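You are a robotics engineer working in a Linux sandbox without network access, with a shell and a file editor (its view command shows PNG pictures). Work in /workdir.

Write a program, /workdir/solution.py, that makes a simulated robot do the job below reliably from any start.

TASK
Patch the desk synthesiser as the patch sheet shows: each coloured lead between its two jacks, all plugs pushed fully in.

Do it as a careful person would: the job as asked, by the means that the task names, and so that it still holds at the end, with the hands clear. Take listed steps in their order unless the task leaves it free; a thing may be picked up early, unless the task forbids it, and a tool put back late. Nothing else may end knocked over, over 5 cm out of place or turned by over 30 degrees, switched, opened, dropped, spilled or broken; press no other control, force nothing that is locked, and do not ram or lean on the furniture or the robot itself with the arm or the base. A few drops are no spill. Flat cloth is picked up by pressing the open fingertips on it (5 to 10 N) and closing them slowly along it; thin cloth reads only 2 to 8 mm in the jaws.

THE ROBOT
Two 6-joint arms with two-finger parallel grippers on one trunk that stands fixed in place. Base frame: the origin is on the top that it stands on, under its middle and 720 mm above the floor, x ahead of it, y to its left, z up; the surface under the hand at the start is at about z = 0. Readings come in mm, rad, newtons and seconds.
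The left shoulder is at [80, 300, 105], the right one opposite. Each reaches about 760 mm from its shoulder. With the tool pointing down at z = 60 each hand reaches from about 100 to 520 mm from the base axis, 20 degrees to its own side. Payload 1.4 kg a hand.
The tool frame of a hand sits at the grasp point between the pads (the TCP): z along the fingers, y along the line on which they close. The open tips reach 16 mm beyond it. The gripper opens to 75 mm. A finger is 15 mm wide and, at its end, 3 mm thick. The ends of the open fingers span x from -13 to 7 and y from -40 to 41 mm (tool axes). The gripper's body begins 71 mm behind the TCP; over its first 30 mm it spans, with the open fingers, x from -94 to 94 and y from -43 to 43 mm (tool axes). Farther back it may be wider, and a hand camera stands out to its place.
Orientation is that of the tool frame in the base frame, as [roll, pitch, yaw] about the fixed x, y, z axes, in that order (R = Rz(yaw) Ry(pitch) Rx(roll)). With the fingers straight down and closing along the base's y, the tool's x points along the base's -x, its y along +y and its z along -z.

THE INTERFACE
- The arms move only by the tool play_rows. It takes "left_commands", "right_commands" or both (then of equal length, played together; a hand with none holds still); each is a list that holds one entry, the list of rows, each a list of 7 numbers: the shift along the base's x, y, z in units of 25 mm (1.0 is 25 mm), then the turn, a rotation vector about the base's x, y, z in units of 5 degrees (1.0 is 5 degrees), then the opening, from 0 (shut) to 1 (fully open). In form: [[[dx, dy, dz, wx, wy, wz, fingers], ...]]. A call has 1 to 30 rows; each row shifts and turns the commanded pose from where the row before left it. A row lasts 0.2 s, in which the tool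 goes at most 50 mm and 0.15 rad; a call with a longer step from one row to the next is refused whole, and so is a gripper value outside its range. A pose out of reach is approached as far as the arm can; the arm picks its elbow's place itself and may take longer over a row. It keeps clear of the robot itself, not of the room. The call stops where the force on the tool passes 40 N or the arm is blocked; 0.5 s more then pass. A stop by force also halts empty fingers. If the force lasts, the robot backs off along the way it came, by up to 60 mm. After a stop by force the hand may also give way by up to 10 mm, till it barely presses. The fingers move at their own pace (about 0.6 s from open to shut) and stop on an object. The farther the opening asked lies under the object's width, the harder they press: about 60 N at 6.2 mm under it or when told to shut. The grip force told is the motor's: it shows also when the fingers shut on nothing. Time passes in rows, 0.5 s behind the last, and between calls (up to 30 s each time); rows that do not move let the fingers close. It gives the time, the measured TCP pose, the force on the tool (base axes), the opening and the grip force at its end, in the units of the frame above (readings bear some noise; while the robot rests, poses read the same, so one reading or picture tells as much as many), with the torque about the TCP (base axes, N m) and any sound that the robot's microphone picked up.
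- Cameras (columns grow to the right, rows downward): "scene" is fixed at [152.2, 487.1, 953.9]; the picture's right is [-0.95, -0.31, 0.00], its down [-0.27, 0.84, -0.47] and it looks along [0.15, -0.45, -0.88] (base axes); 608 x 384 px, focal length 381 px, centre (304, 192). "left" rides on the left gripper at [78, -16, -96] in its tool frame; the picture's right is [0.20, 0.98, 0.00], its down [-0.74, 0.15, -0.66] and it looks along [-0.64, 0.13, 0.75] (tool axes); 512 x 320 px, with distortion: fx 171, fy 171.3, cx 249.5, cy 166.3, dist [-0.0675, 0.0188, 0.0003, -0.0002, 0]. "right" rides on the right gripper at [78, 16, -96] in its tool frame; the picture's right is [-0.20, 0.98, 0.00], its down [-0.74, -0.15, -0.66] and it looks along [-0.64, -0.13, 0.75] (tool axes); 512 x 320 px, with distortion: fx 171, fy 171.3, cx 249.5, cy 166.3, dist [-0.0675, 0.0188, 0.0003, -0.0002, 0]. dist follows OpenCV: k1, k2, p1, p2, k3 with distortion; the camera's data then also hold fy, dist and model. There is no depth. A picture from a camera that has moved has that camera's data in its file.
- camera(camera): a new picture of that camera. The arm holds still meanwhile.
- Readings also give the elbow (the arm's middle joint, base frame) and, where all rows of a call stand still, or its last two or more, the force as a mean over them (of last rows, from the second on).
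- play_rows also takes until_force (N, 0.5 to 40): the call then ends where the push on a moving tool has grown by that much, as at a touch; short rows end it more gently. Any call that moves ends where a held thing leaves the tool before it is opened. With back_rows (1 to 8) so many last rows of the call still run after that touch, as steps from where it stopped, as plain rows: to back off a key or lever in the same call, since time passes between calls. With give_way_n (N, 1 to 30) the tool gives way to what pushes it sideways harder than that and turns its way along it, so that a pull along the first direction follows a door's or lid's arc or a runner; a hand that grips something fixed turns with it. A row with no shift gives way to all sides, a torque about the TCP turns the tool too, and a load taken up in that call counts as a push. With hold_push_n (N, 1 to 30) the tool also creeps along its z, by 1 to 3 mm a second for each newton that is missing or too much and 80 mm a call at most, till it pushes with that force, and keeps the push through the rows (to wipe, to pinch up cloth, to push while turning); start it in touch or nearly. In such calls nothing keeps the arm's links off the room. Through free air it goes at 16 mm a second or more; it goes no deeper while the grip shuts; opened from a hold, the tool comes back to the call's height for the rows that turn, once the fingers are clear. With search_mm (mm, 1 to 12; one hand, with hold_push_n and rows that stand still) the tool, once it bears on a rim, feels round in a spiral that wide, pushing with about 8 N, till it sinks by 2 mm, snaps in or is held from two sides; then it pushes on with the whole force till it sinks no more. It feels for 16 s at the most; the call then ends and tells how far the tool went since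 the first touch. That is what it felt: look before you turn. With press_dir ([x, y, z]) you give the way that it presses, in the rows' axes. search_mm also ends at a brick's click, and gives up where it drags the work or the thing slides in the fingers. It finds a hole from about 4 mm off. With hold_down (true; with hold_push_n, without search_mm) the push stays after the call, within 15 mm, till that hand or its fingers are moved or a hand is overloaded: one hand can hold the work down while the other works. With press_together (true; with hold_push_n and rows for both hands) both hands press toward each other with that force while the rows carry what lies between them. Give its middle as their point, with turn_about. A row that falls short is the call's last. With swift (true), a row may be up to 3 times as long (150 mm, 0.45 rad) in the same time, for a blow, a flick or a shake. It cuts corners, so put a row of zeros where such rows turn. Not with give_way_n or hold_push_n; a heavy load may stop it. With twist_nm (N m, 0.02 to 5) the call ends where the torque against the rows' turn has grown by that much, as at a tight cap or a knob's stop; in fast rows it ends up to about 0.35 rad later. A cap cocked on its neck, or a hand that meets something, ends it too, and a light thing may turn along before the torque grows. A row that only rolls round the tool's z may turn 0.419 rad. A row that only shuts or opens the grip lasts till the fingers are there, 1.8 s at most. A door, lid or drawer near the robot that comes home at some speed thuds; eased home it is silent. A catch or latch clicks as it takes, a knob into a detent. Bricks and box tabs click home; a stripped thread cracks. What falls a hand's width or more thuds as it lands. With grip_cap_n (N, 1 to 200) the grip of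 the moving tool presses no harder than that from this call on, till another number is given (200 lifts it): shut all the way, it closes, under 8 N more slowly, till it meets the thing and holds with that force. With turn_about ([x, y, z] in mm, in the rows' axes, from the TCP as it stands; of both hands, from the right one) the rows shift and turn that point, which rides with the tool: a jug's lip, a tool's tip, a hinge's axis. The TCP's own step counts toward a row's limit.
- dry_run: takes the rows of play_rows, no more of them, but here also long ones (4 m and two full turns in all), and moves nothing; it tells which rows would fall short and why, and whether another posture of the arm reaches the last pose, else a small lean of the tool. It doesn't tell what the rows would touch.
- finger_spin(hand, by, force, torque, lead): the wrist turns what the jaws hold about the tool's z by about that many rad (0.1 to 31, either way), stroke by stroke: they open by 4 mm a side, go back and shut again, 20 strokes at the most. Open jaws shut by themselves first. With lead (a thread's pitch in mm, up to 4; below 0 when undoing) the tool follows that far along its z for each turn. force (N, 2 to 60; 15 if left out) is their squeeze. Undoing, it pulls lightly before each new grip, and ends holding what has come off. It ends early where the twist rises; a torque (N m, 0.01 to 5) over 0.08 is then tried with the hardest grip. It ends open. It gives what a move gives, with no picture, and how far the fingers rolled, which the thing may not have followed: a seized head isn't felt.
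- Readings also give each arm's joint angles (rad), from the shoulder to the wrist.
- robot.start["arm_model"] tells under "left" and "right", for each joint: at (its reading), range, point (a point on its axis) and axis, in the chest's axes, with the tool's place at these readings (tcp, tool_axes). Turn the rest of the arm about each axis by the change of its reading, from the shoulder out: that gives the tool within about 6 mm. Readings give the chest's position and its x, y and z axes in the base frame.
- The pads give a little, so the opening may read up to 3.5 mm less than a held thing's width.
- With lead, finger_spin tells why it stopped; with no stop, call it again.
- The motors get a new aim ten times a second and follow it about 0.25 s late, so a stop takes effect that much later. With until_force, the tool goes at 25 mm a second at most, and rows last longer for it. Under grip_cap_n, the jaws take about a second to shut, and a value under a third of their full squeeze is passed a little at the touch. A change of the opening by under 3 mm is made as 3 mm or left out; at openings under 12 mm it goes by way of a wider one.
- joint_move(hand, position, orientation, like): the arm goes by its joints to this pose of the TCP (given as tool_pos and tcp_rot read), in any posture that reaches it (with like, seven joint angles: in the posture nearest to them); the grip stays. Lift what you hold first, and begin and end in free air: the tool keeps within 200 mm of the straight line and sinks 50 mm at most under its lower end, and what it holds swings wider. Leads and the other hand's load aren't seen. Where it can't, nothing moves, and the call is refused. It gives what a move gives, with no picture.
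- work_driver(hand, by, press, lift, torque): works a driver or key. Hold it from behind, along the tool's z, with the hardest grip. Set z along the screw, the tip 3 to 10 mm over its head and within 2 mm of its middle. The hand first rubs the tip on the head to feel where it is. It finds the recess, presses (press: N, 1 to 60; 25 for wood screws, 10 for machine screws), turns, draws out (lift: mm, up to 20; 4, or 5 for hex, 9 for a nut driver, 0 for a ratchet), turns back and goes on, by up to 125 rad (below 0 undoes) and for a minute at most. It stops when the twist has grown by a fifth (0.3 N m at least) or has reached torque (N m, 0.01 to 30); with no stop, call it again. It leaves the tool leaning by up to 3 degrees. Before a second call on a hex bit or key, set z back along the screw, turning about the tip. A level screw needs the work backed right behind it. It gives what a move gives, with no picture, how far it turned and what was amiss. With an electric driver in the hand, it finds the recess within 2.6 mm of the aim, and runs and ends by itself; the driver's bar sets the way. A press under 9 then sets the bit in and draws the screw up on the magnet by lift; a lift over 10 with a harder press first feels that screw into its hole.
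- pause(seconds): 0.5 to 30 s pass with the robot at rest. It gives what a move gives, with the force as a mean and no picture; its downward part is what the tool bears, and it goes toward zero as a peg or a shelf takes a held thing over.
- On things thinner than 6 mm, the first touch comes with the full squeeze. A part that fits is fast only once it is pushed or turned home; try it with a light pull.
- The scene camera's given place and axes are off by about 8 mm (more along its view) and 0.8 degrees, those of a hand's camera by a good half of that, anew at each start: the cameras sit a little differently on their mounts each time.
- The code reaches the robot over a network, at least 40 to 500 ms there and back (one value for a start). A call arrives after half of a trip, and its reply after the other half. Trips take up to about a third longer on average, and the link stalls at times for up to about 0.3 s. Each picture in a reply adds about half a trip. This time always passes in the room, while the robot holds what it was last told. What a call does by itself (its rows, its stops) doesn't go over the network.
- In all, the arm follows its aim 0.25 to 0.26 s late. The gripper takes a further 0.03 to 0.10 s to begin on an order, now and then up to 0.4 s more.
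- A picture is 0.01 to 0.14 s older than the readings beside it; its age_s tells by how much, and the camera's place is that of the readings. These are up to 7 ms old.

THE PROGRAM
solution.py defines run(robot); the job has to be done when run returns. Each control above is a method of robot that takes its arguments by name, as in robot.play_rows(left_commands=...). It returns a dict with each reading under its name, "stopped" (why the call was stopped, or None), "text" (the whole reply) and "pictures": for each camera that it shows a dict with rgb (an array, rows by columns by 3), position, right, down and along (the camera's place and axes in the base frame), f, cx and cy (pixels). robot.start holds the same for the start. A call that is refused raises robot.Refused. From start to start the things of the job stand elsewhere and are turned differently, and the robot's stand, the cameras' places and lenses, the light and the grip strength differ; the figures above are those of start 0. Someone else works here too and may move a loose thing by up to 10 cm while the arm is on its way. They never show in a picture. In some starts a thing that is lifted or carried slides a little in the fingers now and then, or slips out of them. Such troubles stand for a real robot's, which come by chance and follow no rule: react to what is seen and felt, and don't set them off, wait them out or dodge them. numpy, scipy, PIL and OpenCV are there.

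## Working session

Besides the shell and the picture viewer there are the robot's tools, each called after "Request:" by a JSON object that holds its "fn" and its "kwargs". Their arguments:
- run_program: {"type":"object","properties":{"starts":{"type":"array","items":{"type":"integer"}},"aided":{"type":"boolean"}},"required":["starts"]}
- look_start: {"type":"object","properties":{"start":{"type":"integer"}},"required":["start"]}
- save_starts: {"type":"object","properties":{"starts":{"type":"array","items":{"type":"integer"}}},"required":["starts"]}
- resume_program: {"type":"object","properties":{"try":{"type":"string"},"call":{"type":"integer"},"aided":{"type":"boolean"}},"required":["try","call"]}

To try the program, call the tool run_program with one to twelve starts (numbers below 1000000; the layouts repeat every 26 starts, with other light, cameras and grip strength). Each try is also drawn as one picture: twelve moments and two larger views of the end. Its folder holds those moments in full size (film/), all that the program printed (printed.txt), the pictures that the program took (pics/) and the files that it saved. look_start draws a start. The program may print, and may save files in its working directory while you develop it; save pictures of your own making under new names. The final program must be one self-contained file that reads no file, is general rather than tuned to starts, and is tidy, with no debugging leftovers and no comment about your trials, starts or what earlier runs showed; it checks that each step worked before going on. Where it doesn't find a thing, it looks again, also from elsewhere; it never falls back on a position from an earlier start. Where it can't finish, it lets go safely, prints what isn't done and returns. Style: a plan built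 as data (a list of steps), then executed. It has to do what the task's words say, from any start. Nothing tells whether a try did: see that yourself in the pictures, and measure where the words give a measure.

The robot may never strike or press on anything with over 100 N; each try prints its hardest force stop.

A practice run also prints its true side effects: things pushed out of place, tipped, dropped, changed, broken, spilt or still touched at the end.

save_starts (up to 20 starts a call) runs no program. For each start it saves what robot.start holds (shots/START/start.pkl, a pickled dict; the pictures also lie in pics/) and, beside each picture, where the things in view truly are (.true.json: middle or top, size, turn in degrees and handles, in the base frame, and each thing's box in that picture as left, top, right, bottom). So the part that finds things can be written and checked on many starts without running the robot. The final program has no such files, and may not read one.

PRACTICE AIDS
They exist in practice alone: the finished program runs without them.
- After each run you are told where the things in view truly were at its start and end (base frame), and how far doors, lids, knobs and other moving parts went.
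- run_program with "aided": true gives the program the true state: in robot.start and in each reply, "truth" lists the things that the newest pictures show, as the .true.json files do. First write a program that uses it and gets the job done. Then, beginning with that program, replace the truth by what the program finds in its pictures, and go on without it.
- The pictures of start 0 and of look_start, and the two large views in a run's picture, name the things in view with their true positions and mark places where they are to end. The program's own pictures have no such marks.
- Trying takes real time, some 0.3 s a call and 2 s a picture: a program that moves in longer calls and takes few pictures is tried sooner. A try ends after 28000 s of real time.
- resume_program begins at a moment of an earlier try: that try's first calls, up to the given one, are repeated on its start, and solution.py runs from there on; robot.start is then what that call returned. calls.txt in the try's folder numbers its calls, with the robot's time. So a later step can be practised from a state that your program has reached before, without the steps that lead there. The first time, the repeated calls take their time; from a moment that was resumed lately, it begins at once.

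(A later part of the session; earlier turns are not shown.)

View /workdir/tmp/a.png

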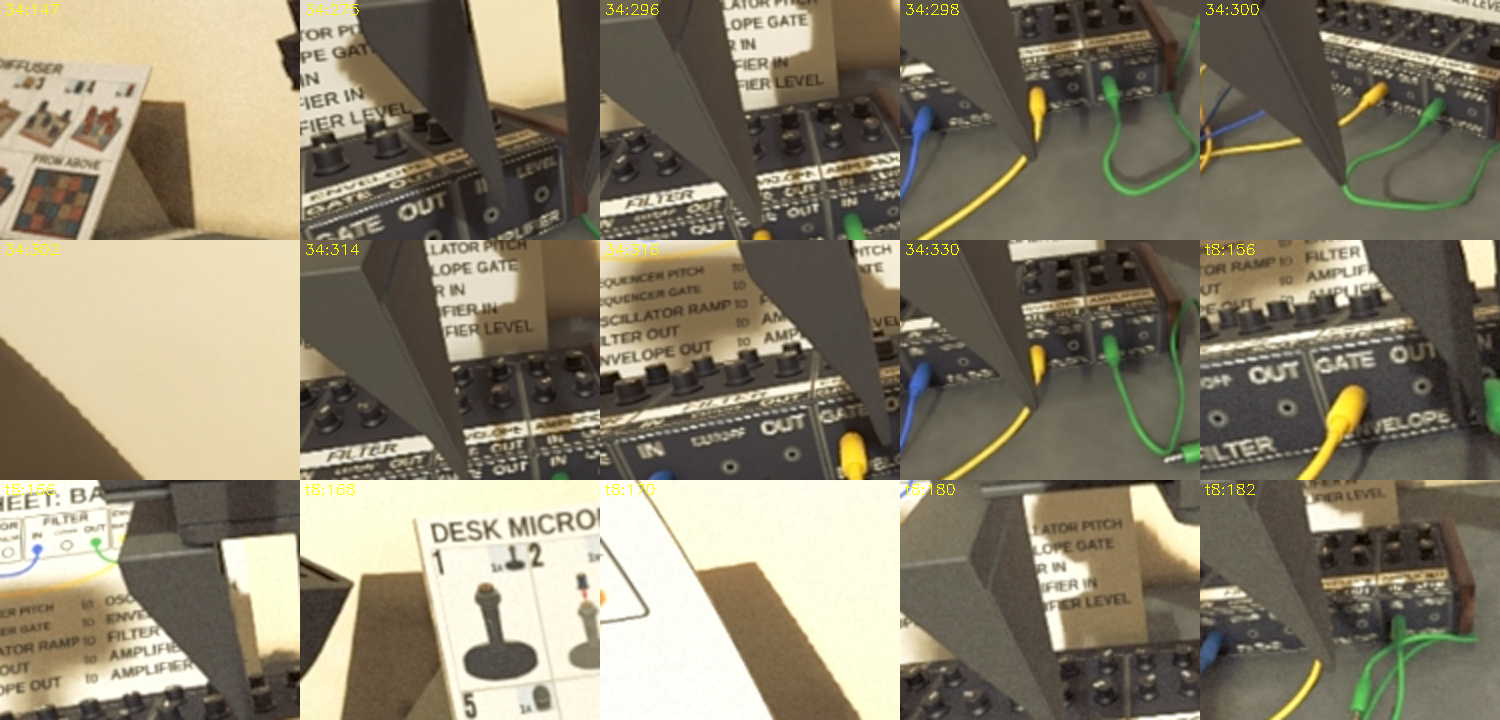

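```bash
cd /workdir && ls src exp && wc -l src/*.py && cat mk.sh ed.py && cat src/00_head.py src/60_arm.py
```

```text
exp:
aims.py
blocked.py
body.py
brief.py
cal1.py
cal2.py
cal3.py
col.py
cordt.py
dead.py
deep.py
det.py
devlog.py
downs.py
dragt.py
drift.py
dry.py
dry2.py
ev.py
ev1.py
evshow.py
final.py
fing.py
first.sh
fitpanel.py
foc.py
fric.py
gather.py
head.py
hist.py
holds.py
holds2.py
holds3.py
holds4.py
holds5.py
holds6.py
holds7.py
hov.py
hyst.py
jacks.py
keys.py
kin.py
layouts.py
lead.py
leans.py
mkset.py
mount1.py
multi.py
off2.py
offline.py
oor.py
ov.py
ovl.py
plates.py
plugdim.py
pokes.py
pokes2.py
ps.py
push.py
reach.py
reg1.py
replay.py
rows.py
sh1.py
sh2.py
show.py
side.py
slid.py
stats.py
stiff.py
stuck.py
sub.py
tr.py
track.py

src:
00_head.py
10_geometry.py
20_panel.py
30_fingers.py
40_plugs.py
45_sheet.py
50_chain.py
60_arm.py
70_bench.py
75_insertion.py
80_job.py
90_run.py
   13 src/00_head.py
  120 src/10_geometry.py
  140 src/20_panel.py
   29 src/30_fingers.py
  247 src/40_plugs.py
   42 src/45_sheet.py
   61 src/50_chain.py
  195 src/60_arm.py
  177 src/70_bench.py
   92 src/75_insertion.py
  671 src/80_job.py
   48 src/90_run.py
 1835 total
#!/bin/bash
# dev build: mk.sh [experiment]
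cd /workdir; python3 - "$@" <<'P'
import glob,sys
parts=[open(f).read().strip('\n') for f in sorted(glob.glob('src/*.py'))+sys.argv[1:]+['exp/devlog.py']]
open('solution.py','w').write('\n\n\n'.join(parts)+'\n')
P
python3 -m py_compile solution.py
def sub(path,old,new,count=1):
    s=open(path).read(); assert old in s,(path,old[:60]); open(path,'w').write(s.replace(old,new,count))
def between(path,start,end,new):
    s=open(path).read(); i=s.index(start); j=s.index(end,i) if end else len(s); open(path,'w').write(s[:i]+new+s[j:])
B,I,J,P,A,R='src/70_bench.py','src/75_insertion.py','src/80_job.py','src/40_plugs.py','src/60_arm.py','src/90_run.py'
"""Patches the desk synthesiser as its patch sheet shows."""

import math
from collections import Counter, namedtuple
from functools import lru_cache
from itertools import product

import cv2
import numpy as np
from PIL import Image, ImageDraw, ImageFont
from scipy import ndimage
from scipy.optimize import least_squares, minimize
from scipy.spatial.transform import Rotation
# ---------------------------------------------------------------- moving an arm

class Trouble(Exception):
    """A step did not work."""


# What the readings may be off by (mm, rad).
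ERROR_SPREAD = np.r_[0.012, 0.015, 0.015, 0.05, 0.05, 0.05,  # each joint's zero
                     [0.004] * 3, [0.01] * 3,                # its sag per N m
                     4, 4, 7, [0.008] * 3,                   # the camera's place on the hand
                     10, 4, 3, 0.008, 0.015, 0.001,          # the arm's foot
                     3, 2, 3]                                # the hand's place on the wrist

Sighting = namedtuple("Sighting", "view joints camera")


class Arm:
    """One arm with its hand and camera. Poses are true poses, as far as the calibration knows them."""

    def __init__(self, robot, side):
        start = robot.start
        self.robot, self.side = robot, side
        self.outward = 1 if side == "left" else -1
        self.chain = Chain(start["arm_model"][side], pose(np.array(start["chest axes"]).T, start["chest position"]))
        self.errors = np.zeros(len(ERROR_SPREAD))
        self.tips, self.fits = [], []
        self.take(start)
        self.aim, self.slack = self.reading, np.eye(4)
        self.fingers = min(self.opening, FULL_OPENING)
        self.told_mount = inverse(self.reading) @ View(start["pictures"][side]).told

    def take(self, reply):
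        side = self.side
        self.reading = pose(Rotation.from_euler("xyz", reply[f"{side}_tcp_rot"]).as_matrix(), reply[f"{side}_tool_pos"])
        self.joints = self.joints_at(self.reading, np.array(reply[f"{side}_joint angles"])[self.chain.used])
        self.opening, self.clock = reply[f"{side}_opening"], reply["clock"]
        self.force = np.array(reply[f"{side}_wrist_force"], float)

    def joints_at(self, reading, guess):
        joints = self.chain.solve(reading, guess)
        return guess if joints is None else joints

    def joint_errors(self, joints):
        return self.errors[:6] + self.errors[6:12] * self.chain.weight(joints)

    def true_pose(self, joints):
        return self.foot @ self.chain.forward(joints + self.joint_errors(joints)) @ pose(None, self.errors[24:])

    @property
    def foot(self):
        return pose(None, self.chain.points[0]) @ nudge(self.errors[18:24]) @ pose(None, -self.chain.points[0])

    @property
    def mount(self):
        return self.told_mount @ nudge(self.errors[12:18])

    @property
    def holds_plug(self):
        return 9 < self.opening < 13

    @property
    def tool(self):
        return self.true_pose(self.joints)

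    def joints_for(self, goal):
        """The joint readings at which the tool truly has the given pose, or None."""
        guess = self.chain.rest.copy()
        bearing = heading_of(carry(goal, (0, 0, -130)) - self.chain.points[0])
        guess[0], guess[5] = math.radians(-bearing), math.radians(wrap(bearing + 90 - heading_of(goal[:3, 1])))
        joints = self.chain.solve(inverse(self.foot) @ goal @ pose(None, -self.errors[24:]), guess)
        return None if joints is None else joints - self.joint_errors(joints - self.joint_errors(joints))

    def reaches(self, *goals):
        """Whether the poses leave room in the joints, and between the hand and the arm's own foot or the trunk."""
        shoulder = self.chain.points[0]
        for goal in goals:
            camera, tcp = carry(goal, [self.told_mount[:3, 3], (0, 0, 0)])
            at_foot = any(point[2] < shoulder[2] + above and math.dist(point[:2], shoulder[:2]) < gap
                          for point, above, gap in ((camera, 135, 104), (tcp, 40, 122)))
            if at_foot or math.hypot(*camera[:2]) < 110 or self.chain.room(self.joints_for(goal)) < 0.1:
                return False
        return True

    def reading_for(self, goal):
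        joints = self.joints_for(goal)
        if self.chain.room(joints) < 0:
            raise Trouble(f"the {self.side} hand can't reach {np.round(goal[:3, 3])}")
        return self.chain.forward(joints)

    def play(self, aims):
        """Leads the commanded pose through the given ones, a row each. Gives the sounds heard."""
        heard = ""
        for first in range(0, len(aims), 30):
            path = [self.aim] + aims[first:first + 30]
            rows = [[*((aim[:3, 3] - last[:3, 3]) / 25).tolist(), *(np.degrees(turn_between(last, aim)) / 5).tolist(),
                     float(self.fingers / FULL_OPENING)] for last, aim in zip(path, path[1:])]
            try:
                reply = self.robot.play_rows(**{f"{self.side}_commands": [rows]})
            except self.robot.Refused as refusal:
                raise Trouble(f"a move of the {self.side} arm was refused: {refusal}") from refusal
            self.take(reply)
            stop = reply["stopped"] or next((key for key in reply if "out of reach" in key), None)
            if stop:
                self.aim = self.reading
                raise Trouble(f"the {self.side} arm was stopped: {stop}")
            self.aim = path[-1]
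            heard += str(reply.get("heard") or "")
        return heard

    def lead_through(self, aims, step):
        """Plays straight stretches from aim to aim, at the given length (mm) a row."""
        path = [self.aim]
        for aim in aims:
            last = path[-1]
            shift, turn = aim[:3, 3] - last[:3, 3], turn_between(last, aim)
            count = max(1, math.ceil(np.linalg.norm(shift) / step), math.ceil(np.linalg.norm(turn) / 0.12))
            path += [pose(cv2.Rodrigues(turn * part)[0] @ last[:3, :3], last[:3, 3] + shift * part)
                     for part in np.arange(1, count + 1) / count]
        return self.play(path[1:] + path[-1:] * 2)

    def travel(self, *goals, step=35):
        """Goes through free air by way of the given poses. Wide turns go the way round that the joints allow."""
        aims, joints = [self.aim], self.joints
        for goal in goals:
            aim, joints, before = self.reading_for(goal), self.joints_for(goal), joints
            if np.linalg.norm(turn_between(aims[-1], aim)) > 1.2:
                aims.append(pose(self.chain.forward((before + joints) / 2)[:3, :3], (aims[-1] + aim)[:3, 3] / 2))
            aims.append(aim)
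        self.lead_through(aims[1:], step)
        if apart(self.aim, self.reading) > 22:
            self.relax()
            raise Trouble(f"the {self.side} arm fell short of {np.round(goals[-1][:3, 3])}")

    def relax(self):
        """Takes the command back to where the hand is, so that it presses on nothing."""
        if apart(self.aim, self.reading) > 15:
            self.lead_through([self.reading], 10)
        if apart(self.aim, self.reading) > 15:
            self.aim = self.reading

    def shift(self, goal, step=8):
        """Moves the command by what the tool lacks to the goal."""
        self.lead_through([self.reading_for(goal) @ inverse(self.reading) @ self.aim], step)

    def pressing(self, goal, force, at):
        """The command, beyond the goal, at which the soft joints rest at the goal and put a force through a point."""
        joints = self.joints_for(goal)
        if joints is None:
            raise Trouble(f"the {self.side} hand can't press there")
        return self.chain.forward(joints + self.chain.torques(joints, force, at) / JOINT_STIFFNESS) @ self.slack

    def note_slack(self):
        """Remembers how far the hand rests from its command, so that pressing starts without a jump."""
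        self.slack = inverse(self.reading) @ self.aim

    def grip(self, opening):
        self.fingers = opening
        self.play([self.aim] * 2)

    def look(self):
        view = View(self.robot.camera(camera=self.side)["pictures"][self.side])
        return Sighting(view, self.joints, self.tool @ self.mount)


def calibrate(arms, panel):
    """Fits the arms' errors to their views of the panel and of their fingertips.

    Gives the panel's pose and the largest misfit of a view (in units of its expected scatter).
    """
    scatter = np.diag(np.repeat([0.7, 0.004], 3) ** 2)
    views = [(arm, joints, inverse(fit.camera),
              np.linalg.inv(np.linalg.cholesky(np.linalg.inv(fit.information + np.eye(6) * 1e-4) + scatter)))
             for arm in arms for joints, fit in arm.fits]
    spread = np.r_[100, 100, 0.3, np.tile(ERROR_SPREAD, len(arms))]

    def placed(values):
        return panel @ nudge([values[0], values[1], 0, 0, 0, values[2]])

    def misfit(scaled):
        values = scaled * spread
        for arm, errors in zip(arms, np.split(values[3:], len(arms))):
            arm.errors = errors
        to_panel = inverse(placed(values))
        parts = [whiten @ twist_of(seen @ to_panel @ arm.true_pose(joints) @ arm.mount)
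                 for arm, joints, seen, whiten in views]
        for arm in arms:
            for view, point, pixel in arm.tips:
                off = (view.project(carry(inverse(arm.mount), point)) - pixel) / 0.4
                parts.append(off / (1 + off @ off / 9) ** 0.4)
        return np.concatenate(parts + [scaled])

    best = least_squares(misfit, np.r_[0, 0, 0, np.concatenate([arm.errors for arm in arms])] / spread,
                         method="lm", ftol=1e-3).x
    worst = np.linalg.norm(misfit(best)[:6 * len(views)].reshape(-1, 6), axis=1).max(initial=0)
    return placed(best * spread), worst
```

```bash
cd /workdir && cat src/70_bench.py src/75_insertion.py
```

```text
# ---------------------------------------------------------------- getting to know the bench

@lru_cache(None)
def hand_points(opening):
    """Points on and between the fingers, on the gripper's body and on the camera (tool frame)."""
    fingers = [(x, side * (opening / 2 + 3 + 9 * part), 16 - 76 * part) for part in np.linspace(0, 1, 7)
               for x in np.linspace(-4 - 46 * part, 7 + 20 * part, 3) for side in (1, 0, -1)]
    body = [(x, y, z) for x in (-70, -20, 30) for y in (-43, 0, 43) for z in (-64, -105)]
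    camera = [(x, y, -100) for x in (60, 92) for y in (-26, 0, 26)]
    return np.array(fingers + body + camera)


def box_distance(points, low, high):
    beyond = np.maximum(np.array(low) - points, points - np.array(high))
    return np.linalg.norm(np.maximum(beyond, 0), axis=-1) + np.minimum(beyond.max(-1), 0)


def way_aside(arm):
    return [hand_pose(x, arm.outward * y, z, arm.outward * heading, 35)
            for x, y, z, heading in ((320, 330, 200, 0), (280, 470, 260, 40), (170, 550, 300, 70))]


class Bench:
    """The two arms, where the synthesiser and the sheet stand, and what the sheet asks for."""

    def __init__(self, robot):
        self.arms = [Arm(robot, side) for side in ("left", "right")]
        self.panel = pose(None, (335, 0, 0))
        self.sheet = None
        self.patch = {}
        self.seated = {}    # jack: the colour thought to be in it
        self.high_views = []
        self.busy = None

    def case_distance(self, points):
        return box_distance(carry(inverse(self.panel), points), (-2, -CASE_HALF_WIDTH, -50),
                            (CASE_DEPTH, CASE_HALF_WIDTH, CASE_HEIGHT))

    def sideways(self, place):
        """How far (mm) a place is to either side of the panel's middle."""
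        return abs(carry(inverse(self.panel), place[:3, 3])[1])

    def room_at(self, points):
        """How far (mm) the points stay from the synthesiser and the sheet."""
        sheet = usual_sheet(self.panel) if self.sheet is None else self.sheet
        return min(self.case_distance(points).min(),
                   box_distance(carry(inverse(sheet), points), (-5, -215, -220), (150, 215, 115)).min())

    def clearance(self, tool, opening):
        """How far (mm) the hand stays from the synthesiser, the plugs in it and the sheet."""
        points = carry(tool, hand_points(opening))
        local = carry(inverse(self.panel), points)
        return min([self.room_at(points)]
                   + [box_distance(local - jack_point(jack), (-35, -5, -50), (0, 5, 6)).min() for jack in self.seated])

    def rise(self, arm, height):
        """Lifts the hand. It turns and draws toward the middle of its reach only as far as the joints need."""
        tool = arm.tool
        if tool[2, 3] < height - 10:
            heading = heading_of(tool[:3, 1]) - 90
            turned = [at_height(tool, height)] + [hand_pose(*tool[:2, 3], height, heading * part, 28) for part in (1, 0.5, 0)]
            inward = unit((340 - tool[0, 3], arm.outward * 300 - tool[1, 3], 0))
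            choices = [moved(choice, pull * inward) for pull in (0, 20, 50, 120) for choice in turned]
            arm.travel(next((choice for choice in choices if arm.reaches(choice)), choices[-1]))

    def park(self, arm):
        """Swings an arm aside, so far that the other hand has room beside its foot."""
        if apart(arm.tool, way_aside(arm)[-1]) > 40:
            self.rise(arm, 130)
            arm.travel(*way_aside(arm))

    def use(self, arm):
        """Gets the other arm out of the way, and this one out of its parking place."""
        self.park(next(other for other in self.arms if other is not arm))
        if apart(arm.tool, way_aside(arm)[-1]) < 40:
            arm.travel(*way_aside(arm)[-2::-1])
        self.busy = arm

    def measure_fingers(self, arm):
        """Looks at the fingertips against the wall, which tells how the camera sits on the hand."""
        self.use(arm)
        for opening, y, z, heading in ((75, 260, 290, -5), (45, 190, 290, -10), (75, 300, 330, 0), (60, 200, 340, 10)):
            arm.fingers = opening
            arm.travel(hand_pose(390, arm.outward * y, z, arm.outward * heading, 76))
            sighting = arm.look()
            note('tips',opening=arm.opening)
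            self.high_views.append((arm, sighting))
            for side in (1, -1):
                pixel = find_fingertip(sighting.view, arm.told_mount, side, arm.opening)
                if pixel is not None:
                    arm.tips.append((sighting.view, fingertip(side, arm.opening), pixel))
            if len(arm.tips) >= 4:
                return
        raise Trouble(f"the {arm.side} fingertips don't show")

    def find_panel(self, arm):
        """Searches for the panel from well above and before it. Gives the sighting and the fit."""
        for x, y, heading in ((240, 110, 0), (220, 20, 0), (270, 170, -15), (190, 110, 0)):
            arm.travel(hand_pose(x, arm.outward * y, 140, arm.outward * heading, 45))
            sighting = arm.look()
            fit = search_print(PANEL, sighting.view, sighting.camera, self.panel, 120, 20, 9)
            if fit:
                return sighting, fit
        raise Trouble("the synthesiser's panel wasn't found")

    def measure_arm(self, arm):
        """Looks at the panel from several sides and learns from that how the arm's readings are off."""
        self.use(arm)
        arm.fingers, arm.fits, out = 30, [], arm.outward
        sighting, fit = self.find_panel(arm)
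        views = [(-60, out * 150, 90, 0, 28), (-70, out * 220, 110, -out * 30, 28), (-70, out * 60, 110, out * 22, 22),
                 (-60, -out * 30, 80, 0, 35), (-100, out * 100, 110, 0, 40), (-50, out * 90, 120, -out * 15, 30)]
        while True:
            if fit:
                arm.fits.append((sighting.joints, fit))
                note('cal',fit=tuple(fit))
                self.panel, misfit = calibrate(self.arms, self.panel)
                dbg(arm.side,'cal',fit.support,misfit,twist_of(self.panel)*[1,1,1,57.3,57.3,57.3])
                if misfit > 7:
                    raise Trouble("the views of the panel disagree")
            goals = [self.panel @ hand_pose(*view) for view in views]
            usable = [index for index, goal in enumerate(goals) if arm.reaches(goal)]
            if len(arm.fits) == 5 or not usable:
                break
            arm.travel(goals[usable[0]])
            del views[usable[0]]
            sighting = arm.look()
            fit = search_print(PANEL, sighting.view, sighting.camera, self.panel, 16, 4, 3)
        if len(arm.fits) < 3:
            raise Trouble(f"the {arm.side} camera saw the panel too seldom")

    def read_sheet(self):
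        """Reads the diagram from the views taken so far, then from more places until they agree."""
        readings = []
        places = [(arm, hand_pose(x, arm.outward * y, z, -arm.outward * heading, 70))
                  for x, y, z, heading in ((20, 150, 290, 12), (0, 30, 300, 0), (60, 240, 300, 30), (-50, 100, 250, 5))
                  for arm in self.arms]
        views = list(self.high_views)
        while views or places:
            if views:
                arm, sighting = views.pop(0)
            else:
                arm, place = places.pop(0)
                if not arm.reaches(self.panel @ place):
                    continue
                self.use(arm)
                self.rise(arm, 150)
                arm.travel(self.panel @ place)
                sighting = arm.look()
            camera = arm.true_pose(sighting.joints) @ arm.mount
            if self.sheet is None:
                fit = search_print(SHEET, sighting.view, camera, usual_sheet(self.panel), 130, 12, 0)
            else:
                fit = search_print(SHEET, sighting.view, camera, self.sheet, 12, 0, 0)
            self.sheet = camera @ inverse(fit.camera) if fit else None
            if fit:
                readings.append(read_diagram(sighting.view, fit.camera))
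                dbg('sheet',fit.support,''.join((x or '?')[0] for x in readings[-1]))
                self.patch = agreed_patch(readings)
                if self.patch:
                    return
        raise Trouble("the patch sheet couldn't be read")

    def sight_panel(self, arm):
        """A picture and the panel's pose as this hand sees it from here. Follows a synthesiser that was moved."""
        sighting = arm.look()
        for reach, turn, least_support in ((5, 0, 0.28), (25, 8, 0.28), (120, 20, 0.3), (5, 0, 0.15)):
            fit = search_print(PANEL, sighting.view, sighting.camera, self.panel, reach, turn, 0, least_support)
            if fit:
                seen = sighting.camera @ inverse(fit.camera)
                note('panel',fit=tuple(fit),camera=sighting.camera)
                if fit.support<0.33 or reach>5: dbg('panel weak',fit.support,reach)
                if apart(seen, self.panel) > 10 or np.linalg.norm(turn_between(seen, self.panel)) > 0.05:
                    dbg('panel moved',twist_of(inverse(self.panel)@seen),fit.support)
                    self.panel = on_desk(seen)
                return sighting, seen
        raise Trouble("the panel doesn't show")
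# ---------------------------------------------------------------- a held plug at its jack

PIN_LENGTH, STAND_OFF = 14.0, 12.0
LIGHT_PUSH, LAST_PUSH = 9.0, 13.0
FLEX = 0.3  # mm per N by which the hand gives way unread


def jack_place(jack, depth, roll=0, aside=(0, 0)):
    """The place, in the panel frame, of a plug whose tip is so deep in a jack."""
    return nudge([*(jack_point(jack) + (depth - PLUG_TIP, *aside)), math.radians(roll), 0, 0])


def likeliest_hole(misses):
    """Where to aim next (mm to the left and up), given where the tip was aimed and came to rest in each miss."""
    steps = np.arange(-7, 7.1, 0.5)
    spots = np.stack(np.meshgrid(steps, steps, indexing="ij"), -1)
    odds = (1 + np.sum((spots / (1.4, 2.2)) ** 2, -1)) ** -2
    for miss in misses:
        for spot, doubt in zip(miss, (0.4, 0.08)):
            odds *= doubt + (1 - doubt) * ramp(np.linalg.norm(spots - spot, axis=-1), 1.2, 2.4)
    return spots[np.unravel_index(blur(odds, 2.4).argmax(), odds.shape)]


class Insertion:
    """Aims and pushes a held plug. Depths are those of the pin's tip, counted from the panel's face."""

    def __init__(self, arm, held, jack, roll, panel):
        self.arm, self.held, self.jack, self.roll, self.panel = arm, held, jack, roll, panel
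        self.aside = np.zeros(2)
        self.force = 0

    def tip(self, panel=None):
        to_panel = inverse(self.panel if panel is None else panel)
        return carry(to_panel @ self.arm.tool @ self.held, (PLUG_TIP, 0, 0)) - jack_point(self.jack)

    def goal(self, depth):
        return self.panel @ jack_place(self.jack, depth, self.roll, self.aside) @ inverse(self.held)

    def clear_of(self, tool):
        """The hand's pose with the open fingers drawn off the plug."""
        return moved(tool, (self.panel @ jack_place(self.jack, 0, self.roll))[:3, :3] @ (-6, 0, 25))

    def press(self, *stages, downward=0.0):
        """Goes through stages of depth (mm) and push (N), a share of it downward. Tells whether a snap was heard."""
        mouth, way = carry(self.panel, jack_point(self.jack)), self.panel[:3, :3] @ (1, 0, -downward)
        self.force = stages[-1][1]
        heard = self.arm.lead_through([self.arm.pressing(self.goal(depth), force * way, mouth) for depth, force in stages], 10)
        dbg('press',np.array(max(stages,key=lambda s:abs(s[1]))),self.tip(),self.arm.force,heard)
        return "snap" in heard

    def poke(self, aside):
        """Steers the pin to the panel in short steps, then pushes. Tells whether it snapped home."""
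        self.aside = aside
        for depth in (-9, -6, -3, 0.5, 1.5, 1.5):
            if depth < 1 or np.linalg.norm(self.tip()[1:] - aside) > 1.2:
                self.arm.shift(self.goal(depth))
                dbg('aimed',depth,aside,self.tip())
        self.arm.note_slack()
        return self.press((4, 2), (9, 11), *[(15, 16)] * 3, (12, LIGHT_PUSH))

    def push(self, force):
        depth = self.tip()[0]
        return self.press(*[(depth + 2, force)] * 3, (depth, LIGHT_PUSH), downward=0.2)

    def push_home(self, *forces, snapped=False):
        """Pushes harder and harder until the plug snaps or the synthesiser gives way; after a snap, on to the stop."""
        for force in forces:
            if not snapped and self.tip()[0] < PIN_LENGTH + FLEX * LIGHT_PUSH + 6:
                snapped = self.push(force)
        if snapped:
            self.push(LAST_PUSH)
        return snapped

    def pull_out(self):
        """Pulls harder and harder until the plug is out. Tells whether it came."""
        for force in (8, 12, 16):
            depth = self.tip()[0]
            self.press(*[(depth - 4, -force)] * 2, (depth - 4, -4))
            if self.tip()[0] < 3:
                self.press((-STAND_OFF, 0))
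                return True
        return False

    def ease(self, *depths):
        """Takes the force off without moving the plug, then draws back to the given depths."""
        self.press((self.tip()[0] - FLEX * self.force, 0), *((depth, 0) for depth in depths))

    def meet_panel(self, panel):
        """Corrects the plug's place in the fingers along the line of sight, knowing that its tip is on the panel."""
        sight = self.held[:3, 3] - self.arm.mount[:3, 3]
        inward = (inverse(panel) @ self.arm.tool)[0, :3]
        self.held = moved(self.held, -(self.tip(panel)[0] + 0.5) * sight / (inward @ sight))
```

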